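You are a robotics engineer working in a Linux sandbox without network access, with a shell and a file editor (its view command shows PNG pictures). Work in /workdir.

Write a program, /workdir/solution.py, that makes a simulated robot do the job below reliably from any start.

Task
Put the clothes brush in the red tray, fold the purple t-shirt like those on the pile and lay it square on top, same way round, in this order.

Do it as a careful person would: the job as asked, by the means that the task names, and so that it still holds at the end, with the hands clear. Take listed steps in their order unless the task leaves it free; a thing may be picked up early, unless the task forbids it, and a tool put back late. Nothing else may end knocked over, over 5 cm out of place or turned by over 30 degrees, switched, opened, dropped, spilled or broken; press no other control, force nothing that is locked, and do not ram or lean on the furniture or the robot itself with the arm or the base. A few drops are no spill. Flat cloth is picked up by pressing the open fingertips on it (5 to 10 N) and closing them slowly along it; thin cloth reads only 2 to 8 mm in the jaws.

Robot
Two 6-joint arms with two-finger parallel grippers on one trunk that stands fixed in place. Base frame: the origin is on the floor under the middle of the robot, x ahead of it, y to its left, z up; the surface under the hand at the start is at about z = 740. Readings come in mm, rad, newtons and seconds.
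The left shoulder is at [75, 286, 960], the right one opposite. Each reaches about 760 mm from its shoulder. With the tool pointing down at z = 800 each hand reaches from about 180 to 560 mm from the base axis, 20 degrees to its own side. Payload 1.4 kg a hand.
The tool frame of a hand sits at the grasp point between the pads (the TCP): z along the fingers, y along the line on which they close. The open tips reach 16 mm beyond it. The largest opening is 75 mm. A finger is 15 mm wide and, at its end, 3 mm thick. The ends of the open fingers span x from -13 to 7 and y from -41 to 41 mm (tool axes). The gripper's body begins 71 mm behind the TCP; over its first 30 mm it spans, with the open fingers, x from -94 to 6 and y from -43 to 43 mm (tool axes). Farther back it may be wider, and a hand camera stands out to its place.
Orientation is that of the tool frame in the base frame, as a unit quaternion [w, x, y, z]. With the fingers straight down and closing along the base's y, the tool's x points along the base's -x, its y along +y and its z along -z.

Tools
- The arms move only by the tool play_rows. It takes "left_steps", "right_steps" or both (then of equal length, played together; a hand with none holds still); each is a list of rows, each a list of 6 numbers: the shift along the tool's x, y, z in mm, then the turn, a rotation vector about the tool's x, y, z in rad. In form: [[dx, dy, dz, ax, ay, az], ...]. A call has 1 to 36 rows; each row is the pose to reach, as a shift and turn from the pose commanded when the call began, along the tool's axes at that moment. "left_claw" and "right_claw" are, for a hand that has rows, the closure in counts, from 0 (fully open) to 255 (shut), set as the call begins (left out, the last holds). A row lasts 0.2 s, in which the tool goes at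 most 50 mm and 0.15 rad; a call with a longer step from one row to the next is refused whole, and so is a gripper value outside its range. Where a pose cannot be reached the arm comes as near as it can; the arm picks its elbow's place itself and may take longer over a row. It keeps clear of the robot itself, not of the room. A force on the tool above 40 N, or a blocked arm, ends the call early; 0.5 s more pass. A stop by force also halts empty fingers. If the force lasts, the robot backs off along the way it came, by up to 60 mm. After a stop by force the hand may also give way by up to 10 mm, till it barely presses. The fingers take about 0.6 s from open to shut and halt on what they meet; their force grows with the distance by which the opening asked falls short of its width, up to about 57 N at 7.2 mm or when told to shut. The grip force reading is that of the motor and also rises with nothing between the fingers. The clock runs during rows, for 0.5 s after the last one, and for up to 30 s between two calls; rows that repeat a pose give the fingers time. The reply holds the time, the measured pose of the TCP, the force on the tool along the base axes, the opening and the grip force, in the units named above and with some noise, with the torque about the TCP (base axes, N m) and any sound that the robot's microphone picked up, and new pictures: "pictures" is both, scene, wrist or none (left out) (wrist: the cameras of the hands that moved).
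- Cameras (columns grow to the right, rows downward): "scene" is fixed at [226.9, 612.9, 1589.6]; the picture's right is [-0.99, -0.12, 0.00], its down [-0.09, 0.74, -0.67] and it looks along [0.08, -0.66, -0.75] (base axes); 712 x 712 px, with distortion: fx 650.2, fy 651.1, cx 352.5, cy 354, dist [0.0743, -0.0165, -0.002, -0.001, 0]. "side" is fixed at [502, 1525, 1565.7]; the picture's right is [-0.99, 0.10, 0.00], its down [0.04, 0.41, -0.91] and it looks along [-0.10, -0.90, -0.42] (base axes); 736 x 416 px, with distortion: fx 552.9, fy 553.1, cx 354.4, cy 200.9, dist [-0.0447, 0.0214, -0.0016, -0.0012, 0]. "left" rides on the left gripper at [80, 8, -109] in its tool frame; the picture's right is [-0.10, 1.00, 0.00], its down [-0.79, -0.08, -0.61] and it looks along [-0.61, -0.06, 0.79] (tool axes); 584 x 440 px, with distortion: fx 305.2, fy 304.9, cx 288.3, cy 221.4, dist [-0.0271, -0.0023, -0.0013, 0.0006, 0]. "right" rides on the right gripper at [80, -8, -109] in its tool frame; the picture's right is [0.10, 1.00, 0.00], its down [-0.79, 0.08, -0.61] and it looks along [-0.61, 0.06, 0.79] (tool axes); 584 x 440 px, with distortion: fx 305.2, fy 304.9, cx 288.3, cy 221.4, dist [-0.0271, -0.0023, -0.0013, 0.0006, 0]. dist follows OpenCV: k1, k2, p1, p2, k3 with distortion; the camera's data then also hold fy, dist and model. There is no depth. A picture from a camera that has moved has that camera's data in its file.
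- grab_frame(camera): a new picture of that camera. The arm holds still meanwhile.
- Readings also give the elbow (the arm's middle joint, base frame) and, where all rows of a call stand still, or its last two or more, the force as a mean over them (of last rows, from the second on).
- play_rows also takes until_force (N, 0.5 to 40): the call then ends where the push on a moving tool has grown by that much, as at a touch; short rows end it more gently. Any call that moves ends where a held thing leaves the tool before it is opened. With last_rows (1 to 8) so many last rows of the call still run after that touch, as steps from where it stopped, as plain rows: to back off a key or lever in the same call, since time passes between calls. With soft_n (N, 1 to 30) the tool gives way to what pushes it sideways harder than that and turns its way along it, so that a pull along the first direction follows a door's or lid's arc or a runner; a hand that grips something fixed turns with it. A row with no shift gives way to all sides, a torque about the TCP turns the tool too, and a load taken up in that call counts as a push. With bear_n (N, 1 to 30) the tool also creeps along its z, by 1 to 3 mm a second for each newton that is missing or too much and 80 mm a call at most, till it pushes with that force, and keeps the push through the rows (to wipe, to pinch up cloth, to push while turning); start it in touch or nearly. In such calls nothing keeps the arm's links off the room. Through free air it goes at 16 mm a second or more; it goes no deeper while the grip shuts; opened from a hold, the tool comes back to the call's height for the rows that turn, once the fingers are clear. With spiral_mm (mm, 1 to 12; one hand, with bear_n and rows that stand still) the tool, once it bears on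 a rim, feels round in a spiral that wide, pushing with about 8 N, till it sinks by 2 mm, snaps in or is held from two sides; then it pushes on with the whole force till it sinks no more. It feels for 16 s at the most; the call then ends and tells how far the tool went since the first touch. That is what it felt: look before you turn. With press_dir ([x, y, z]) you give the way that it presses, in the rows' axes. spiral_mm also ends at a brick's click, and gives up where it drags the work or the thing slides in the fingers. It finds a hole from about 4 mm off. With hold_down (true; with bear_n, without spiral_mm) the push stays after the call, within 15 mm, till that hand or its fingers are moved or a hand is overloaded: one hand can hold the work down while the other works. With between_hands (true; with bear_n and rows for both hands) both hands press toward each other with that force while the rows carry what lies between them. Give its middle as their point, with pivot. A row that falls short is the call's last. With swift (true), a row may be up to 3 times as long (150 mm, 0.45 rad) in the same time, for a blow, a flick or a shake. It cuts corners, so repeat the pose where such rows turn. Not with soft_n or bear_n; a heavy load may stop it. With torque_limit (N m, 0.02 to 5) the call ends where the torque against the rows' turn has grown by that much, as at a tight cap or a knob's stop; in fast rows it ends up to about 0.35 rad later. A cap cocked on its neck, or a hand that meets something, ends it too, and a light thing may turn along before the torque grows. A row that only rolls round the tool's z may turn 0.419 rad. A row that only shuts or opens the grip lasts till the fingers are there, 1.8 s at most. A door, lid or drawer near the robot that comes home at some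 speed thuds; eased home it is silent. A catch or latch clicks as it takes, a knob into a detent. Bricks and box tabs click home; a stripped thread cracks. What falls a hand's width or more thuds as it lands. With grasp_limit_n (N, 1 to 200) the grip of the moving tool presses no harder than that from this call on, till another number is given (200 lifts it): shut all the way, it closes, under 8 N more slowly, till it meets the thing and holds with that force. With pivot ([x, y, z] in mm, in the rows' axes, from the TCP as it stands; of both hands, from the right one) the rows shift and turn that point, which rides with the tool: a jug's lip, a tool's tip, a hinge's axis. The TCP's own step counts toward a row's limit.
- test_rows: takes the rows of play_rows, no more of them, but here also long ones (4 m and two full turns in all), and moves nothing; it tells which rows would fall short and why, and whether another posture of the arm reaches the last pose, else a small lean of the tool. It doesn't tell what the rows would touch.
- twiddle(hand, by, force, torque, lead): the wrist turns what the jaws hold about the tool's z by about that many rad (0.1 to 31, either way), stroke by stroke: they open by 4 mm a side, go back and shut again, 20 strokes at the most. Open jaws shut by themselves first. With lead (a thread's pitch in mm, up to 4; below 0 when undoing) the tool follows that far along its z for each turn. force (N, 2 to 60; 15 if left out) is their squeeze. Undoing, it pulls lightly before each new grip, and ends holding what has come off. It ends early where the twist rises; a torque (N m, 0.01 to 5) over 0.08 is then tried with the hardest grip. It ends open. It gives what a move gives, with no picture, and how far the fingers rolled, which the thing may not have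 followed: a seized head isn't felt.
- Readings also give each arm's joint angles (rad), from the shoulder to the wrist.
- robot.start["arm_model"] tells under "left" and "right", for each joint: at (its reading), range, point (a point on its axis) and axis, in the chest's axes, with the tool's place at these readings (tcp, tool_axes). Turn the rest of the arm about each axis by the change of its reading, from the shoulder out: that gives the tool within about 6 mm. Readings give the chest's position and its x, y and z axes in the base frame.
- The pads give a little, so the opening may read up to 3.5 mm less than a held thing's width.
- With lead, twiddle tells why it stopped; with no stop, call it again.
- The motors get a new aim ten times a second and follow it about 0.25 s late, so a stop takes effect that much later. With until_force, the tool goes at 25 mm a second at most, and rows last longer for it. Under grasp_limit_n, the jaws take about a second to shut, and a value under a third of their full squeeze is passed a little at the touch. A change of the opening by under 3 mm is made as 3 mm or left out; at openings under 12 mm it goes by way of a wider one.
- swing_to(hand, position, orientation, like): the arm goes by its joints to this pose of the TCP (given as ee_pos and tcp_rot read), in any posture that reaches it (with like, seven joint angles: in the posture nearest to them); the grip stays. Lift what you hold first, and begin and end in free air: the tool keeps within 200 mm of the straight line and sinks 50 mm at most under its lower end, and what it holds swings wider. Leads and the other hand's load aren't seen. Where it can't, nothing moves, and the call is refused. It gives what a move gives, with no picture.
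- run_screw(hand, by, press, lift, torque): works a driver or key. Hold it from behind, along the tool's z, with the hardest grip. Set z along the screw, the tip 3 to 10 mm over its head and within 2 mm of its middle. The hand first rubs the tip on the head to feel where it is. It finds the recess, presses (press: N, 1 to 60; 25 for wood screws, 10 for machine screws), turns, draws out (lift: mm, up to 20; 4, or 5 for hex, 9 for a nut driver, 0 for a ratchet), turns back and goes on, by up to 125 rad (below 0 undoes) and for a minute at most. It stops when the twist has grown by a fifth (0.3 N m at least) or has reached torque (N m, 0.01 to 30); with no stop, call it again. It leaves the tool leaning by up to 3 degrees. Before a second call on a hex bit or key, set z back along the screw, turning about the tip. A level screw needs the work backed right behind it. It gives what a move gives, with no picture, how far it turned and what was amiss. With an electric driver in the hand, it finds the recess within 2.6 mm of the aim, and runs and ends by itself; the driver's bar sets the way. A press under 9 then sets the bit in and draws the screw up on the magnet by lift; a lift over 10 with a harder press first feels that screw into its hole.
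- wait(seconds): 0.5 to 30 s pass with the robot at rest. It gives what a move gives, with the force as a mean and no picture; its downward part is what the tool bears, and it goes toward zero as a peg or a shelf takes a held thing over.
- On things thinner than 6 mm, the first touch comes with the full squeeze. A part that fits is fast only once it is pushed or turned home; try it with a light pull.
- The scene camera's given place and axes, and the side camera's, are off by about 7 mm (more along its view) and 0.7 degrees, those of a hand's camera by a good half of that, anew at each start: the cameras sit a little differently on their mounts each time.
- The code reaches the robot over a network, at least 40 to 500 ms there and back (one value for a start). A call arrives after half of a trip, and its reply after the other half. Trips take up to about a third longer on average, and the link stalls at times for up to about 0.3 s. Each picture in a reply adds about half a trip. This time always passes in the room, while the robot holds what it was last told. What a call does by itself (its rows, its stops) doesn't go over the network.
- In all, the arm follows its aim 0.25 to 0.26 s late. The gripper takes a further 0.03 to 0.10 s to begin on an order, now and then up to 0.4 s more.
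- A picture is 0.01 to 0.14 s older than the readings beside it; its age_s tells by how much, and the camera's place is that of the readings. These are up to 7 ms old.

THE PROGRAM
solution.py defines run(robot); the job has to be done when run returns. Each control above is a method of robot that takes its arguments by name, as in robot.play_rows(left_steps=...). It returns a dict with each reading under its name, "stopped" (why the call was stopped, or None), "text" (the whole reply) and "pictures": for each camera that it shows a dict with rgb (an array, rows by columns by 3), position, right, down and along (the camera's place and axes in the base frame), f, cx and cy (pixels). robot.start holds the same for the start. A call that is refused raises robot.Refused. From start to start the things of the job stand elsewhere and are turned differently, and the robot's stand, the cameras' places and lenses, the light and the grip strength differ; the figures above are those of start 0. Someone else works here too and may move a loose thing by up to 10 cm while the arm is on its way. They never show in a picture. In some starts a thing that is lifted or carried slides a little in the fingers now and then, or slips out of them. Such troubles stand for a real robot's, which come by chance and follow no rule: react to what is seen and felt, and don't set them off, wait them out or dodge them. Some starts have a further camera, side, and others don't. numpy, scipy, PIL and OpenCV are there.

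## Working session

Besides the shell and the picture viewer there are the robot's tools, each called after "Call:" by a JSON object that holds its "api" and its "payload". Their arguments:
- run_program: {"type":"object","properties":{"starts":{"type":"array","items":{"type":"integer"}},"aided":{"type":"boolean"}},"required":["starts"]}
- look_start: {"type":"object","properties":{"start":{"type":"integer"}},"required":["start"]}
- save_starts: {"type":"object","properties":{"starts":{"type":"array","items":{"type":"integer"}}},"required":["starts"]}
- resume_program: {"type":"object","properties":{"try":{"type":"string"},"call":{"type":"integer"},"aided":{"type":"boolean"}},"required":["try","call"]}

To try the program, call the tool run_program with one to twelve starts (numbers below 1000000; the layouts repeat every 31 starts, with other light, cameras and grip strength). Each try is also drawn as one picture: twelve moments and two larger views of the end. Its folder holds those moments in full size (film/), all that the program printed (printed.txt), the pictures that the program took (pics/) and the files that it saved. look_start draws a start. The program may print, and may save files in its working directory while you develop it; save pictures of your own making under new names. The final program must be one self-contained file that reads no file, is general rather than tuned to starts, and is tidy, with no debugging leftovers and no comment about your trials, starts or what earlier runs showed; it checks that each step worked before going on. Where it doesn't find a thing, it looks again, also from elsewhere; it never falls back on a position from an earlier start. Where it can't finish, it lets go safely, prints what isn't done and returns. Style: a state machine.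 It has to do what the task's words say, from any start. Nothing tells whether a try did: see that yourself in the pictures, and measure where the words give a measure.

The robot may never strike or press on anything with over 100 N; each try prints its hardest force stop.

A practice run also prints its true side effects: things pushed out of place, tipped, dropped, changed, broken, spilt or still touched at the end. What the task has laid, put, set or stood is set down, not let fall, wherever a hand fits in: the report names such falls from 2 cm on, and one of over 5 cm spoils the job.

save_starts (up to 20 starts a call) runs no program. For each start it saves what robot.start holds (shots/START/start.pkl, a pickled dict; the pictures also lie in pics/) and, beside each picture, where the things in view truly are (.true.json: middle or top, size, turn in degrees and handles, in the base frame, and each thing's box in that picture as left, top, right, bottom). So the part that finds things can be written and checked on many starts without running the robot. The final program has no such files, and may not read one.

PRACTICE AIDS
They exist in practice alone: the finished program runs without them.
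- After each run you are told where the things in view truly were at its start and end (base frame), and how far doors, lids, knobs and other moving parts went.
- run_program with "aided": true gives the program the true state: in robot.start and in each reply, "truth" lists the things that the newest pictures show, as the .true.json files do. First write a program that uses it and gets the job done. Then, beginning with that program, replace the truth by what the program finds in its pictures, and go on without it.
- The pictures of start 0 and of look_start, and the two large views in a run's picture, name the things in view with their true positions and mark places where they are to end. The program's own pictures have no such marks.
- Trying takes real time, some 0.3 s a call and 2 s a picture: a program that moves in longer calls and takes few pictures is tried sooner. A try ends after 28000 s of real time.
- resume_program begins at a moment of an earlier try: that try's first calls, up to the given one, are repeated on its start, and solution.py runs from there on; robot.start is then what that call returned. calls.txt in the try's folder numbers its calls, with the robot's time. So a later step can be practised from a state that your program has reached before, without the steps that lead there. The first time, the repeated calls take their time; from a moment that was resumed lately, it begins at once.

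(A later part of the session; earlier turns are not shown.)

View /workdir/view/a.png

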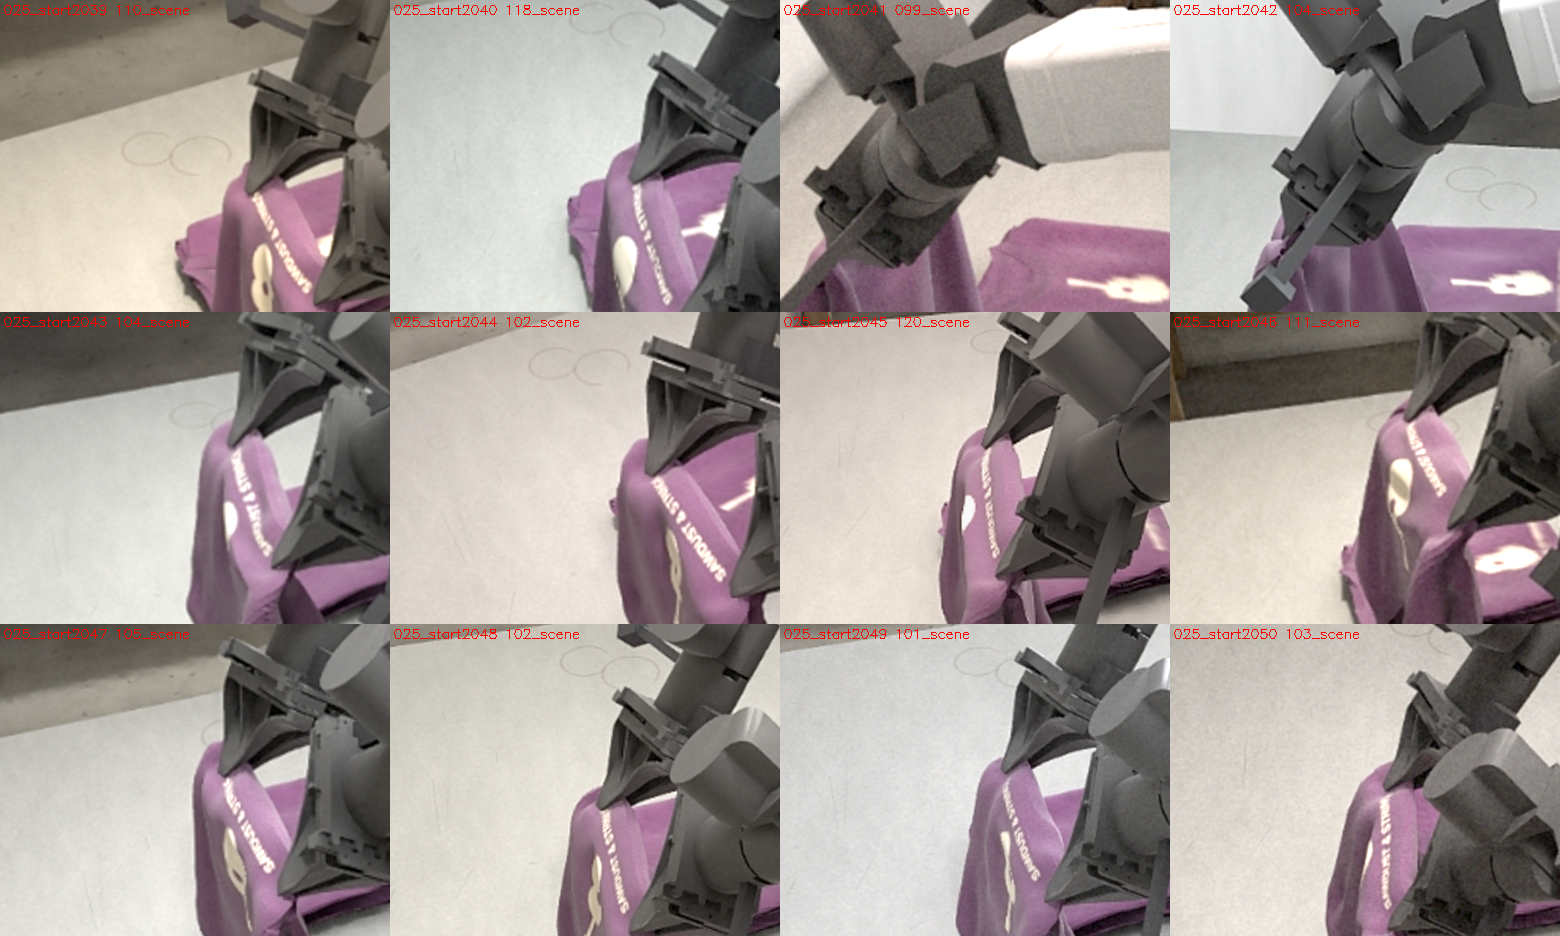

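```bash
cd /workdir; wc -l src/*; cat src/1_geometry*; cat src/2_sight*
```

```text
  148 src/1_geometry.py
  279 src/2_sight.py
  173 src/3_motion.py
   56 src/4_brush.py
  125 src/5_cloth.py
  420 src/6_job.py
 1201 total
"""Put the brush in the tray, fold the t-shirt and lay it square on the pile.

Lengths are in mm and angles in degrees, in the robot's base frame.
A pose is (position, rotation matrix) of a TCP; a spot is (x, y, heading) on the table.
"""
import itertools
import re
from collections import Counter

import cv2
import numpy as np
from scipy.optimize import least_squares
from scipy.spatial import cKDTree
from scipy.spatial.transform import Rotation

HANDS = ("left", "right")
SIDE = {"left": 1, "right": -1}
ARM_BASE = {"left": np.array([60.0, 300.0]), "right": np.array([60.0, -300.0])}
DOWN = np.diag([-1.0, 1.0, -1.0])
UP = np.array([0.0, 0.0, 1.0])
TIP = np.array([0.0, 0.0, 16.0])
WRIST = np.array([-44.1, 0.0, -166.4])
HAND_CAMERA = np.array([80.0, 0.0, -109.0])
HAND_BODY = np.array([(x, y, z) for x in (6.0, -44, -94) for y in (-43, 0, 43) for z in (-71, -101)])

TABLE = 740.0
CLOTH = TABLE + 2
BRUSH_TOP = TABLE + 34
TRAY_FLOOR = TABLE + 4
PILE_TOP = TABLE + 41
PILE_LENGTH, PILE_WIDTH = 244.0, 215.0


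class Trouble(Exception):
    """A step did not go as it should."""


# ---------------------------------------------------------------- geometry

def turn(axis, angle):
    c, s = np.cos(np.radians(angle)), np.sin(np.radians(angle))
    return np.array({"x": [[1, 0, 0], [0, c, -s], [0, s, c]],
                     "y": [[c, 0, s], [0, 1, 0], [-s, 0, c]],
                     "z": [[c, -s, 0], [s, c, 0], [0, 0, 1]]}[axis])


def facing(heading, lean=0.0, roll=0.0):
    """Fingers down and closing across the heading, leaning ahead and rolled to the left."""
    return turn("z", heading) @ turn("x", roll) @ turn("y", -lean) @ DOWN


def bearing(vector):
    return float(np.degrees(np.arctan2(vector[1], vector[0])))


def azimuth(hand, point):
    return bearing(np.asarray(point)[:2] - ARM_BASE[hand])


def nearest_axis(heading, wanted):
    """Of a line's two headings, the one nearer to the wanted heading."""
    return wanted + (heading - wanted + 90) % 180 - 90


def at(spot, ahead=0.0, left=0.0):
    return spot[:2] + turn("z", spot[2])[:2, :2] @ [ahead, left]


def local(spot, points):
    return (np.asarray(points)[..., :2] - spot[:2]) @ turn("z", spot[2])[:2, :2]


def apart(a, b):
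    return float(np.hypot(a[0] - b[0], a[1] - b[1]))


def tip_of(pose):
    return pose[0] + pose[1] @ TIP


def tips_at(point, height, rotation):
    """The pose with the finger ends over a point and their lowest edge at a height."""
    return np.r_[point[:2], height + 7 * abs(rotation[2, 0])] - rotation @ TIP, rotation


def moved(pose, shift):
    return pose[0] + shift, pose[1]


def posture(hand, pose):
    """The arm at a pose: its leeway, and the places of its joints from the base to the wrist."""
    position, rotation = pose
    fingers = rotation[:, 2]
    wrist = position + rotation @ WRIST
    outward, across, _ = turn("z", azimuth(hand, wrist)).T
    link = fingers - across * (fingers @ across)
    link /= np.linalg.norm(link)
    root = np.r_[ARM_BASE[hand], 960] + 20 * outward
    line = wrist - 73.9 * link - root
    upper, fore, span = 264.0, 252.2, np.linalg.norm(line)
    elbow = np.arccos(np.clip((upper ** 2 + fore ** 2 - span ** 2) / (2 * upper * fore), -1, 1))
    rise = np.arctan2(line[2], line @ outward) + np.arccos(
        np.clip((upper ** 2 + span ** 2 - fore ** 2) / (2 * upper * span), -1, 1))
    shoulder, bend = np.pi / 2 - rise, elbow - 0.2402
    pitch = rise + bend - np.pi - np.arctan2(link[2], link @ outward)
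    sway = np.arcsin(np.clip(fingers @ across, -1, 1))
    hinge = np.cross(link, across)
    twist = np.arctan2(np.cross(hinge, rotation[:, 0]) @ fingers, -hinge @ rotation[:, 0])
    limits = (2.059 - shoulder, shoulder + 1.536, bend - 0.035, 3.054 - bend,
              1.536 - abs(pitch), 1.536 - abs(sway), 2.059 - abs(twist))
    joints = [root - 100 * UP, root, root + upper * (np.cos(rise) * outward + np.sin(rise) * UP),
              root + line, wrist]
    return min((upper + fore - span) / 3, np.degrees(min(limits))), joints


def wrist_axes(hand, pose):
    """The axes of the wrist's three joints at a pose, as columns."""
    fingers = pose[1][:, 2]
    across = turn("z", azimuth(hand, pose[0] + pose[1] @ WRIST))[:, 1]
    hinge = np.cross(fingers, across)
    return np.c_[across, hinge / np.linalg.norm(hinge), fingers]


def leeway(hand, pose, lifts=(0,)):
    """How far a pose lies inside the arm's range: degrees to a joint limit or spare reach / 3."""
    return min(posture(hand, moved(pose, lift * UP))[0] for lift in lifts)


def sight_clearance(eye, targets, hand, pose):
    """How far the lines of sight to the targets pass from the arm and the hand's body."""
    joints = posture(hand, pose)[1]
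    links = np.concatenate([np.linspace(a, b, 7) for a, b in zip(joints, joints[1:])])
    body = pose[0] + np.r_[HAND_BODY, [HAND_CAMERA, (40, 0, -115)]] @ pose[1].T
    lines = np.atleast_2d(targets) - eye
    lines /= np.linalg.norm(lines, axis=1, keepdims=True)
    gaps = [np.linalg.norm(np.cross(points[:, None] - eye, lines), axis=2).min(0) for points in (links, body)]
    return np.minimum(gaps[0] - 55, gaps[1] - 25)


def over_pile(pile, points, margin):
    return np.all(abs(local(pile, points)) < np.array([PILE_LENGTH, PILE_WIDTH]) / 2 + margin, axis=-1)


def hand_clear(pose, pile):
    """Whether the hand's body and camera stay off the table and the pile."""
    points = pose[0] + np.r_[HAND_BODY, [HAND_CAMERA]] @ pose[1].T
    points[-1, 2] -= 16
    return bool(np.all(points[:, 2] > np.where(over_pile(pile, points, 20), PILE_TOP + 10, TABLE + 16)))


# ---------------------------------------------------------------- sight

PURPLE, RED, WOOD = 43.0, -4.0, -57.0
WORK_AREA = np.array([[150.0, -780.0], [900.0, 640.0]])


def prism(length, width, corner, heights):
    """Vertices of an upright block with rounded corners."""
    ring = [np.array([np.sign(c) * (length / 2 - corner), np.sign(s) * (width / 2 - corner)])
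            + corner * np.array([c, s])
            for c, s in ((np.cos(a), np.sin(a)) for a in np.radians(np.arange(11.25, 360, 22.5)))]
    return np.array([[*point, z] for z in heights for point in ring])


BRUSH = prism(130, 44, 20, (TABLE + 15, BRUSH_TOP + 1))
TRAY = prism(190, 110, 0, (TABLE, TABLE + 28))
PILE = prism(227, 201, 38, (TABLE + 8, PILE_TOP - 3)) @ turn("z", 1.5) + (-1.6, -0.7, 0)
STACK = prism(234, 206, 34, (TABLE + 8, PILE_TOP + 22))
FINGERS = np.array([(x, side * y, z) for xs, y, z in (((6, -6), 2, 16), ((7, -34), 11, -29))
                    for x in xs for side in (1, -1)], float)
NECK = 484.0
HALF_SHIRT = [(0, 182), (293, 183), (279, 219), (378, 280), (388, 273), (460, 146),
              (490, 74), (502, 59), (488, 38), (NECK, 0)]
STRIP_WIDTH = 194.0
HALF_STRIP = [(0, STRIP_WIDTH / 2), (470, STRIP_WIDTH / 2)] + HALF_SHIRT[-4:]


def garment(left, right):
    """A flat outline from its two halves, each given from the hem to the neck."""
    return np.array([(u, v, CLOTH) for u, v in left] + [(u, -v, CLOTH) for u, v in right[-2::-1]])


SHIRT = garment(HALF_SHIRT, HALF_SHIRT)
ONE_SIDE_FOLDED = {1: garment(HALF_STRIP, HALF_SHIRT), -1: garment(HALF_SHIRT, HALF_STRIP)}
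STRIP = garment(HALF_STRIP, HALF_STRIP)


def evenly(polygon):
    """Points 4 mm apart along a polygon's edge."""
    ring = np.r_[polygon, polygon[:1]]
    run = np.r_[0, np.cumsum(np.linalg.norm(np.diff(ring, axis=0), axis=1))]
    marks = np.arange(0, min(run[-1], 8000), 4.0)
    return np.c_[np.interp(marks, run, ring[:, 0]), np.interp(marks, run, ring[:, 1])]


def gaps_to(polygon, points):
    """Distance of each point from the edge of a polygon."""
    edges = np.roll(polygon, -1, axis=0) - polygon
    offsets = points[:, None] - polygon
    share = np.clip((offsets * edges).sum(2) / ((edges ** 2).sum(1) + 1e-9), 0, 1)
    return np.linalg.norm(offsets - share[..., None] * edges, axis=2).min(1)


class View:
    """A picture with its camera, corrected by a shift (mm) and a rotation vector (rad)."""

    def __init__(self, picture, correction):
        self.picture = picture
        self.eye = np.asarray(picture["position"]) + correction[:3]
        self.axes = Rotation.from_rotvec(correction[3:]).apply(
            np.array([picture["right"], picture["down"], picture["along"]]))
        self.lens = np.array([[picture["f"], 0, picture["cx"]],
                              [0, picture.get("fy", picture["f"]), picture["cy"]], [0, 0, 1.0]])
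        self.distortion = np.asarray(picture.get("dist", np.zeros(5)), float)
        self.tint = None

    def pixels(self, points):
        seen = (np.reshape(points, (-1, 3)) - self.eye) @ self.axes.T
        flat = cv2.projectPoints(seen, np.zeros(3), np.zeros(3), self.lens, self.distortion)[0]
        return flat.reshape(*np.shape(points)[:-1], 2)

    def onto(self, pixels, height):
        """Where the rays through these pixels meet a level plane."""
        flat = cv2.undistortPoints(np.reshape(pixels, (-1, 1, 2)).astype(float),
                                   self.lens, self.distortion)[:, 0]
        rays = np.c_[flat, np.ones(len(flat))] @ self.axes
        return self.eye[:2] + rays[:, :2] * (height - self.eye[2]) / np.minimum(rays[:, 2:], -1e-3)

    def sample(self, layer, points):
        where = self.pixels(points).astype(np.float32)
        return cv2.remap(layer, where[..., 0], where[..., 1], cv2.INTER_LINEAR)

    def strength(self, hue):
        """How strongly each pixel has this hue, taking the table's colour as grey."""
        if self.tint is None:
            light = np.log(cv2.GaussianBlur(self.picture["rgb"].astype(np.float32), (0, 0), 0.7) + 6)
            light[..., ::2] -= light[..., 1:2]
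            grid = np.stack(np.meshgrid(np.arange(200, 800, 15.0), np.arange(-650, 550, 15.0), TABLE), -1)
            table = self.sample(light, grid[:, :, 0]).reshape(-1, 3)
            table = table[table[:, 1] > 1]
            grey = np.median(table[table[:, 1] > np.median(table[:, 1])], axis=0)
            self.tint = (light - grey)[..., ::2]
        axes = turn("z", hue)[:2, :2].astype(np.float32)
        along, aside = np.moveaxis(self.tint @ axes, -1, 0)
        return along * (abs(aside) < 0.4 * along)

    def outlines(self, hue, height):
        """The outlines of this hue in the work area, as points 4 mm apart at a height."""
        mask = (self.strength(hue) > 0.22).astype(np.uint8)
        mask = cv2.morphologyEx(mask, cv2.MORPH_OPEN, np.ones((3, 3), np.uint8))
        mask = cv2.resize(mask, None, fx=2, fy=2, interpolation=cv2.INTER_NEAREST)
        found = []
        for contour in cv2.findContours(mask, cv2.RETR_EXTERNAL, cv2.CHAIN_APPROX_NONE)[0]:
            if len(contour) < 100:
                continue
            points = self.onto(contour[:, 0] / 2 - 0.25, height)
            points = cv2.blur(np.r_[points[-4:], points, points[:4]], (1, 9))[4:-4]
            middle = points.mean(0)
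            if np.all(middle > WORK_AREA[0]) and np.all(middle < WORK_AREA[1]):
                found.append(evenly(points))
        return found

    def silhouette(self, shape, spot, height):
        """The outline that a shape at a spot shows, cast onto a level plane."""
        points = shape @ turn("z", spot[2]).T + [spot[0], spot[1], 0]
        scale = (self.eye[2] - height) / (self.eye[2] - points[:, 2:])
        cast = self.eye[:2] + (points[:, :2] - self.eye[:2]) * scale
        if np.ptp(shape[:, 2]) == 0:
            return cast
        return cast[cv2.convexHull(cast.astype(np.float32), returnPoints=False)[:, 0]]

    def in_frame(self, points, height):
        where = self.pixels(np.c_[points, np.full(len(points), height)])
        return np.all((where > 3) & (where < np.array(self.picture["rgb"].shape[1::-1]) - 4), axis=1)

    def match(self, shape, outline, height, guess):
        """Fit a shape to an outline; gives the spot and the share of its edge that bears it out."""
        spot = np.asarray(guess, float)
        soft = not any(shape is crisp for crisp in (BRUSH, TRAY, SHIRT))
        for slack in (15.0, 7.0 if soft and shape is not PILE else 3.0):
            spot = spot + least_squares(
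                lambda step: gaps_to(self.silhouette(shape, spot + step, height), outline), np.zeros(3),
                loss="cauchy", f_scale=slack, xtol=1e-2, ftol=1e-3, max_nfev=25).x
        edge = evenly(self.silhouette(shape, spot, height))
        shown = edge[self.in_frame(edge, height)]
        met = cKDTree(outline).query(shown)[0] < (12 if soft else 7)
        return spot, met.sum() / max(len(shown), 0.55 * len(edge))

    def find(self, shape, hue, need, hint=None):
        """The spot of a thing of known shape and hue, or None if too little of its edge shows."""
        height = shape[:, 2].mean()
        full = cv2.contourArea(cv2.convexHull(shape[:, :2].astype(np.float32)))
        best = None
        for outline in self.outlines(hue, height):
            moments = cv2.moments(outline.astype(np.float32))
            guesses = [] if hint is None or cKDTree(outline).query(hint[:2])[0] > 250 else [hint]
            whole = self.in_frame(outline, height)
            if 0.3 * full < moments["m00"] < 2.2 * full:
                middle = np.array([moments["m10"], moments["m01"]]) / moments["m00"]
                heading = bearing((moments["mu20"] - moments["mu02"], 2 * moments["mu11"])) / 2
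                guess = np.r_[middle - 0.8 * shape[:, :2].mean(0), 0 if hue == PURPLE else heading]
                guesses.append(guess)
                if not whole.all():
                    guesses.append(guess + np.r_[0.5 * (outline[~whole].mean(0) - middle), 0])
            for guess in guesses if whole.sum() > 20 else ():
                spot, share = self.match(shape, outline[whole], height, guess)
                if share > need:
                    best, need = spot, share
        return best

    def cloth_edges(self):
        """Points on the edges of all purple cloth, as if it lay flat on the table."""
        outlines = [points[self.in_frame(points, CLOTH)] for points in self.outlines(PURPLE, CLOTH)]
        return np.concatenate(outlines or [np.zeros((0, 2))])

    def measure_strip(self, strip):
        """The folded strip's spot and mean width, from its two flanks and its two ends."""
        edge = self.cloth_edges()
        half_thickness = 4 + np.clip(local(strip, edge)[:, :1], 0, NECK) / 60
        u, v = local(strip, edge + (self.eye[:2] - edge) * half_thickness / (self.eye[2] - CLOTH)).T
        flanks = []
        for side in (1, -1):
            flank = abs(side * v - STRIP_WIDTH / 2) < 36
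            bands = {mark: side * v[flank & (abs(u - mark) < 15)] for mark in range(35, 440, 25)}
            marks = [(mark, side * np.percentile(band, 25)) for mark, band in bands.items() if len(band) > 3]
            if len(marks) < 5:
                return strip, STRIP_WIDTH
            flanks.append(np.polyfit(*np.transpose(marks), 1))
        slope, aside = np.mean(flanks, axis=0)
        ends = [u[(abs(u - end) < 25) & (abs(v) < half)] - end for end, half in ((0, 70), (NECK, 30))]
        ahead = np.mean([np.median(end) for end in ends if len(end) > 8] or [0])
        return (np.r_[at(strip, ahead, aside), strip[2] + bearing((1, slope))],
                np.polyval(flanks[0] - flanks[1], NECK / 2))

    def overhang(self, shape, spot):
        """How far purple cloth shows beyond a shape at a spot."""
        height = shape[:, 2].mean()
        edge = self.silhouette(shape, spot, height).astype(np.float32)
        return max((-cv2.pointPolygonTest(edge, (float(x), float(y)), True)
                    for outline in self.outlines(PURPLE, height) for x, y in outline), default=np.inf)

    def shows_shift(self, earlier, shape, hue, spot):
        """Whether the thing's hue shows near its spot where an earlier view had none."""
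        height, ticks = shape[:, 2].mean(), np.arange(-260.0, 261.0, 4)
        middle = at(spot, *shape[:, :2].mean(0))
        grid = np.stack(np.meshgrid(middle[0] + ticks, middle[1] + ticks, height), -1)[:, :, 0]
        before = cv2.dilate(earlier.sample(earlier.strength(hue), grid), np.ones((5, 5), np.uint8))
        new = (self.sample(self.strength(hue), grid) > 0.3) & (before < 0.2)
        points = grid[cv2.erode(new.astype(np.uint8), np.ones((2, 2), np.uint8)) > 0][:, :2]
        edge = self.silhouette(shape, spot, height).astype(np.float32)
        outside = [-cv2.pointPolygonTest(edge, (float(x), float(y)), True) for x, y in points]
        return sum(6 < gap < 110 for gap in outside) > 12

    def turn_about(self, pivot, shirt):
        """The rotation vector by which a hand's camera is truly turned, from the flat shirt's edge; or None."""
        edge = self.silhouette(SHIRT, shirt, CLOTH)
        seen = self.cloth_edges()
        seen = seen[gaps_to(edge, seen) < 60][::2]
        if len(seen) < 100:
            return None
        pixels = self.pixels(np.c_[seen, np.full(len(seen), CLOTH)])
        spread = np.r_[np.full(3, 6.0), np.full(3, np.radians(2.5))]

        def misfit(values):
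            shift, rotation = np.split(values * spread, 2)
            view = View(self.picture, np.r_[shift + np.cross(rotation, self.eye - pivot), rotation])
            return np.r_[3 * values, gaps_to(edge, view.onto(pixels, CLOTH))]

        values = np.zeros(6)
        for slack in (20, 8, 3):
            values = least_squares(misfit, values, loss="cauchy", f_scale=slack).x
        return (values * spread)[3:] if np.sum(misfit(values)[6:] < 4) > 100 and max(abs(values)) < 5 else None

    def find_fingertips(self, pose):
        """The pixel of the shut fingers' end in front of the shirt, or None."""
        tip, search, size = tip_of(pose), 38, 17
        sight = (tip - self.eye) / np.linalg.norm(tip - self.eye)
        across = np.cross(sight, UP) / np.linalg.norm(np.cross(sight, UP))
        plane = np.array([across, np.cross(sight, across)])
        ticks = np.arange(-search - size, search + size + 1.0)
        purple = self.sample(self.strength(PURPLE), tip + np.stack(np.meshgrid(ticks, ticks), -1) @ plane)
        wedge = np.zeros((2 * size + 1,) * 2, np.float32)
        corners = (FINGERS - TIP) @ pose[1].T @ plane.T + size
        cv2.fillConvexPoly(wedge, cv2.convexHull(np.round(corners * 16).astype(np.int32)), 1.0, shift=4)
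        if np.mean(purple > 0.3) < 0.2:
            return None
        cover = np.clip((0.9 - purple / np.median(purple[purple > 0.3])) / 0.35, 0, 1).astype(np.float32)
        misfit = cv2.matchTemplate(cover, cv2.GaussianBlur(wedge, (0, 0), 1.5), cv2.TM_SQDIFF) / wedge.size
        least, _, where, _ = cv2.minMaxLoc(misfit)
        return self.pixels(tip + (np.array(where) - search) @ plane) if least < 0.04 else None


def showing_pose(hand, point, eye):
    """A pose with the fingertips on the cloth, turned so that the camera sees them."""
    def merit(option):
        pose = option[0]
        return min(sight_clearance(eye, tip_of(pose), hand, pose)[0], 45) - option[1]

    options = [(tips_at(point, CLOTH, facing(azimuth(hand, point) + swing, lean, roll)),
                0.3 * (abs(lean) + abs(roll)) + 0.03 * abs(swing))
               for swing, lean, roll in itertools.product((-60, -30, 0, 30, 60), (-15, 0, 15, 30), (-24, -12, 0, 12, 24))]
    return max((option for option in options if leeway(hand, option[0], (-15, 80)) > 6
                and (option[0][0] + option[0][1] @ HAND_CAMERA)[0] > 200), key=merit)[0]


def hem_viewpoint(hand, shirt):
    """A pose from which the hand's camera sees the whole hem and both flanks of the flat shirt."""
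    poses = [tips_at(at(shirt, 40, SIDE[hand] * v), TABLE + 140, facing(SIDE[hand] * 17, -10))
             for v in range(-60, 100, 12)]
    return next((pose for pose in poses if leeway(hand, pose) > 4), poses[-1])


def reconcile(touches):
    """The camera's correction and each hand's level offset that best explain where fingertips were seen."""
    spread = np.r_[np.full(3, 6.0), np.full(3, np.radians(0.45)), np.full(4, 3.0)]

    def unpack(values):
        values = values * spread
        return values[:6], dict(zip(HANDS, values[6:].reshape(2, 2)))

    def misfit(values):
        correction, offsets = unpack(values)
        gaps = [View(picture, correction).onto(pixel, CLOTH + 4)[0] - tip[:2] - offsets[hand]
                for hand, picture, pixel, tip in touches]
        return np.r_[values, np.ravel(gaps) / 2.5]

    return unpack(least_squares(misfit, np.zeros(10), loss="soft_l1", f_scale=2).x)
```

```bash
cd /workdir; cat src/3_motion*; cat src/4_brush*
```

```text
# ---------------------------------------------------------------- motion

OPEN, SHUT = 0, 255
ROW_SHIFT, ROW_TURN, ROWS_PER_CALL = 49.0, 0.147, 36


def claw_for(opening):
    return int(np.clip(round((75 - opening) * 255 / 75), OPEN, SHUT))


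def parking_pose(hand, eye):
    """A pose out to the hand's own side that hides the least of the table from the camera."""
    table = np.array([(x, y, TABLE) for x in range(190, 780, 50) for y in range(-600, 500, 50)])
    poses = [(np.r_[at(np.r_[ARM_BASE[hand], SIDE[hand] * heading], radius), 920], facing(SIDE[hand] * heading, 10))
             for heading, radius in ((85, 270), (100, 270), (115, 400), (130, 420))]
    return min(poses, key=lambda pose: np.sum(sight_clearance(eye, table, hand, pose) < 0))


def drawn_back(hand, pose):
    """A pose above the given one and nearer to the arm's base, to come in from."""
    return moved(pose, turn("z", azimuth(hand, pose[0])) @ (-35, 0, 105))


def pressed(hand, pose, depth):
    """The aim that presses the fingertips straight down at a pose, though the soft arm gives way outward."""
    give = 0.33 * turn("z", azimuth(hand, pose[0]))[:2, 0] + 0.38 * pose[1][:2, 2]
    return moved(pose, -depth * np.r_[give, 1])


def between(start, end, share):
    rotation = Rotation.from_matrix(start[1].T @ end[1]).as_rotvec() * share
    return start[0] + (end[0] - start[0]) * share, start[1] @ Rotation.from_rotvec(rotation).as_matrix()


def around(hand, start, end, share):
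    """Like between, but on an arc round the arm's base."""
    base = np.r_[ARM_BASE[hand], 0]
    angles = [azimuth(hand, pose[0]) for pose in (start, end)]
    ends = [(turn("z", -a) @ (p - base), turn("z", -a) @ r) for a, (p, r) in zip(angles, (start, end))]
    position, rotation = between(*ends, share)
    swing = turn("z", angles[0] + (angles[1] - angles[0]) * share)
    return base + swing @ position, swing @ rotation


def strides(start, end, step):
    angle = np.arccos(np.clip((np.trace(start[1].T @ end[1]) - 1) / 2, -1, 1))
    return max(np.linalg.norm(end[0] - start[0]) / step, angle / ROW_TURN)


class Arms:
    """Takes the hands through poses. A way maps each moving hand to a list of poses."""

    def __init__(self, robot):
        self.robot = robot
        self.reply = robot.start
        self.offset = {hand: np.zeros(3) for hand in HANDS}
        self.wrist_error = {hand: np.zeros(3) for hand in HANDS}
        self.aim = {hand: self.pose(hand) for hand in HANDS}
        self.goal = dict(self.aim)
        self.lag = {hand: np.zeros(3) for hand in HANDS}
        self.claw = {hand: OPEN for hand in HANDS}
        self.astray = set()
        eye = np.asarray(robot.start["pictures"]["scene"]["position"])
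        self.parking = {hand: parking_pose(hand, eye) for hand in HANDS}

    def pose(self, hand):
        w, x, y, z = self.reply[hand + "_tcp_rot"]
        return self.reply[hand + "_ee_pos"] + self.offset[hand], Rotation.from_quat([x, y, z, w]).as_matrix()

    def correct(self, hand, shift):
        """The hand truly lies by this shift from where it was believed to be."""
        self.offset[hand] = self.offset[hand] + shift
        self.aim[hand], self.goal[hand] = moved(self.aim[hand], shift), moved(self.goal[hand], shift)

    def levelled(self, hand, pose, depth):
        """The pose turned about the finger ends so that both bear alike, pressed down by a depth."""
        error = wrist_axes(hand, pose) @ (self.wrist_error[hand] - (np.radians(0.05 * depth), 0, 0))
        axis = np.cross(pose[1][:, 1], UP)
        rotation = Rotation.from_rotvec(-axis * (axis @ error)).as_matrix() @ pose[1]
        return tip_of(pose) - rotation @ TIP, rotation

    def opening(self, hand):
        return self.reply[hand + "_gripper_width"]

    def miss(self, hand):
        return tip_of(self.goal[hand]) - tip_of(self.pose(hand))

    def steps(self, way):
        """Rows for play_rows: shifts and turns from the commanded pose, in its axes."""
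        rows = {}
        for hand, poses in way.items():
            origin, axes = self.aim[hand]
            rows[hand + "_steps"] = [np.r_[axes.T @ (p - origin), Rotation.from_matrix(axes.T @ r).as_rotvec()]
                                     .tolist() for p, r in poses]
        return rows

    def play(self, way, claw=None, **options):
        if claw is not None:
            options.update({hand + "_claw": claw for hand in way})
            self.claw.update({hand: claw for hand in way})
        self.reply = self.robot.play_rows(**self.steps(way), **options)
        short = re.search(r"out of reach[^(]*\(row (\d+):.*short by ([\d.]+) mm", self.reply["text"])
        for hand, poses in way.items():
            self.aim[hand] = poses[int(short[1]) - 1 if short else -1]
            if self.reply["stopped"] or short and float(short[2]) > 15:
                self.aim[hand] = self.pose(hand)
        if self.reply["stopped"] or short:
            self.astray.update(way)
        if self.reply["stopped"]:
            raise Trouble(f"the move was stopped: {self.reply['stopped']}")
        return not short

    def move(self, way, step=ROW_SHIFT, hold=0, claw=None, arc=False, **options):
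        """Go through the way's poses, all hands in step; False if a pose was out of reach."""
        rows = {hand: [self.aim[hand]] for hand in way}
        for poses in zip(*way.values()):
            legs = {hand: (rows[hand][-1], moved(pose, self.lag[hand])) for hand, pose in zip(way, poses)}
            count = max(1, int(np.ceil(max(strides(*leg, step) for leg in legs.values()))))
            while True:
                shares = np.arange(1, count + 1) / count
                new = {hand: [around(hand, *leg, s) if arc else between(*leg, s) for s in shares]
                       for hand, leg in legs.items()}
                excess = max(strides(a, b, step) for hand in way
                             for a, b in zip([rows[hand][-1]] + new[hand], new[hand]))
                if excess <= 1.001:
                    break
                count += 1
            for hand in way:
                rows[hand] += new[hand]
        rows = {hand: poses[1:] + poses[-1:] * hold for hand, poses in rows.items()}
        self.goal.update({hand: poses[-1] for hand, poses in way.items()})
        total = len(next(iter(rows.values())))
        return all(self.play({hand: poses[first:first + ROWS_PER_CALL] for hand, poses in rows.items()},
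                             claw, **options) for first in range(0, total, ROWS_PER_CALL))

    def travel(self, way, **options):
        """A long move through free air."""
        for hand in way:
            self.lag[hand] = np.zeros(3)
        return self.move(way, arc=True, **options)

    def shift(self, hands, shift, **options):
        return self.move({hand: [moved(self.goal[hand], shift)] for hand in hands}, **options)

    def allow_for_lag(self, hands, share=(1, 1, 1)):
        """The soft joints rest off their aim: from now on, aim beyond by as much."""
        for hand in hands:
            self.lag[hand] = np.clip(self.lag[hand] + self.miss(hand) * share, -25, 25)

    def settle(self, hand, direction, tolerance):
        """Make up what the hand lacks of its goal along a direction."""
        lack = self.miss(hand) @ direction
        if abs(lack) > tolerance:
            self.lag[hand] = self.lag[hand] + lack * direction
            self.shift([hand], 0)

    def grip(self, hands, claw, **options):
        self.play({hand: [self.aim[hand]] for hand in hands}, claw, **options)

    def park(self, hands=HANDS):
        """Take the hands out of the camera's way; there, a lost command is set anew."""
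        way = {hand: [self.parking[hand]] for hand in hands if apart(self.aim[hand][0], self.parking[hand][0]) > 20}
        if way:
            self.travel(way)
        for hand in sorted(self.astray.intersection(hands)):
            position, rotation = self.parking[hand]
            x, y, z, w = Rotation.from_matrix(rotation).as_quat()
            self.reply = self.robot.swing_to(hand=hand, position=(position - self.offset[hand]).tolist(),
                                             orientation=[w, x, y, z])
            self.aim[hand] = self.goal[hand] = self.parking[hand]
            self.astray.discard(hand)


# ---------------------------------------------------------------- plans for the brush

GRASP_HEIGHT = BRUSH_TOP - 7


def upright_grasp(brush):
    """The left hand's pose straight over the brush's middle, if it reaches there."""
    pose = np.r_[brush[:2], GRASP_HEIGHT + 2], facing(nearest_axis(brush[2], azimuth("left", brush)))
    return pose if leeway("left", pose, (0, 55)) > 3 else None


def leaning_grasp(brush, pile):
    """The right hand's plainest grasp as (pose, lean), or None.

    To reach farther it leans along the brush, takes it nearer to its end, comes a little
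    askew so that the jaws turn it, and rolls.
    """
    outward = azimuth("right", brush)
    axis = np.r_[brush[:2], nearest_axis(brush[2], outward)]
    sense = np.sign(axis[2] - outward)
    options = itertools.product(range(0, 49, 4), (0, 15, 28, 36, 45), (0, 8, 16, 24), (0, 5, 10))
    for lean, offset, skew, roll in sorted(options, key=lambda o: np.dot(o, (0.15, 0.2, 0.4, 1))):
        if offset + 0.42 * skew > 46:
            continue
        pose = (np.r_[at(axis, -offset), GRASP_HEIGHT + 0.4 * roll],
                facing(axis[2] - sense * skew, lean, -sense * roll))
        if leeway("right", pose, (0, 55)) > 3 and hand_clear(pose, pile):
            return pose, lean
    return None


def relay_pose(shirt, lean):
    """Where the right hand sets the brush on the flat shirt, in the left hand's reach."""
    poses = [(np.array([x, y, GRASP_HEIGHT + 2]), facing(heading, lean))
             for x in (360, 390) for y in (20, 50) for heading in (10, 25)
             if abs(local(shirt, (x, y))[1]) < 150]
    if not poses:
        raise Trouble("there is no place to pass the brush on")
    return max(poses, key=lambda pose: leeway("right", pose, (0, 60)))


def hook_stroke(brush, pile):
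    """The right hand's two poses that pull the brush's nearer end round from behind, or None."""
    outward = azimuth("right", brush)
    axis = np.r_[brush[:2], nearest_axis(brush[2], outward + 15)]
    sense = np.sign(axis[2] - outward)
    inward = -turn("z", outward + 0.5 * nearest_axis(axis[2] + 90 - outward, 0))[:, 0]
    for margin, length, offset, height, lean, twist in itertools.product(
            (3, 0), (66, 50, 34), (32, 44), (14, 20), range(30, 75, 3), (60, -60, 80, -80, 100, -100)):
        start = tips_at(at(axis, -offset, -sense * 36), TABLE + height, facing(outward, lean) @ turn("z", twist))
        if (all(hand_clear(moved(start, share * length * inward), pile) for share in (1, 0.5, 0))
                and leeway("right", start, (0, 45)) > margin):
            return start, moved(start, length * inward)
    return None
```

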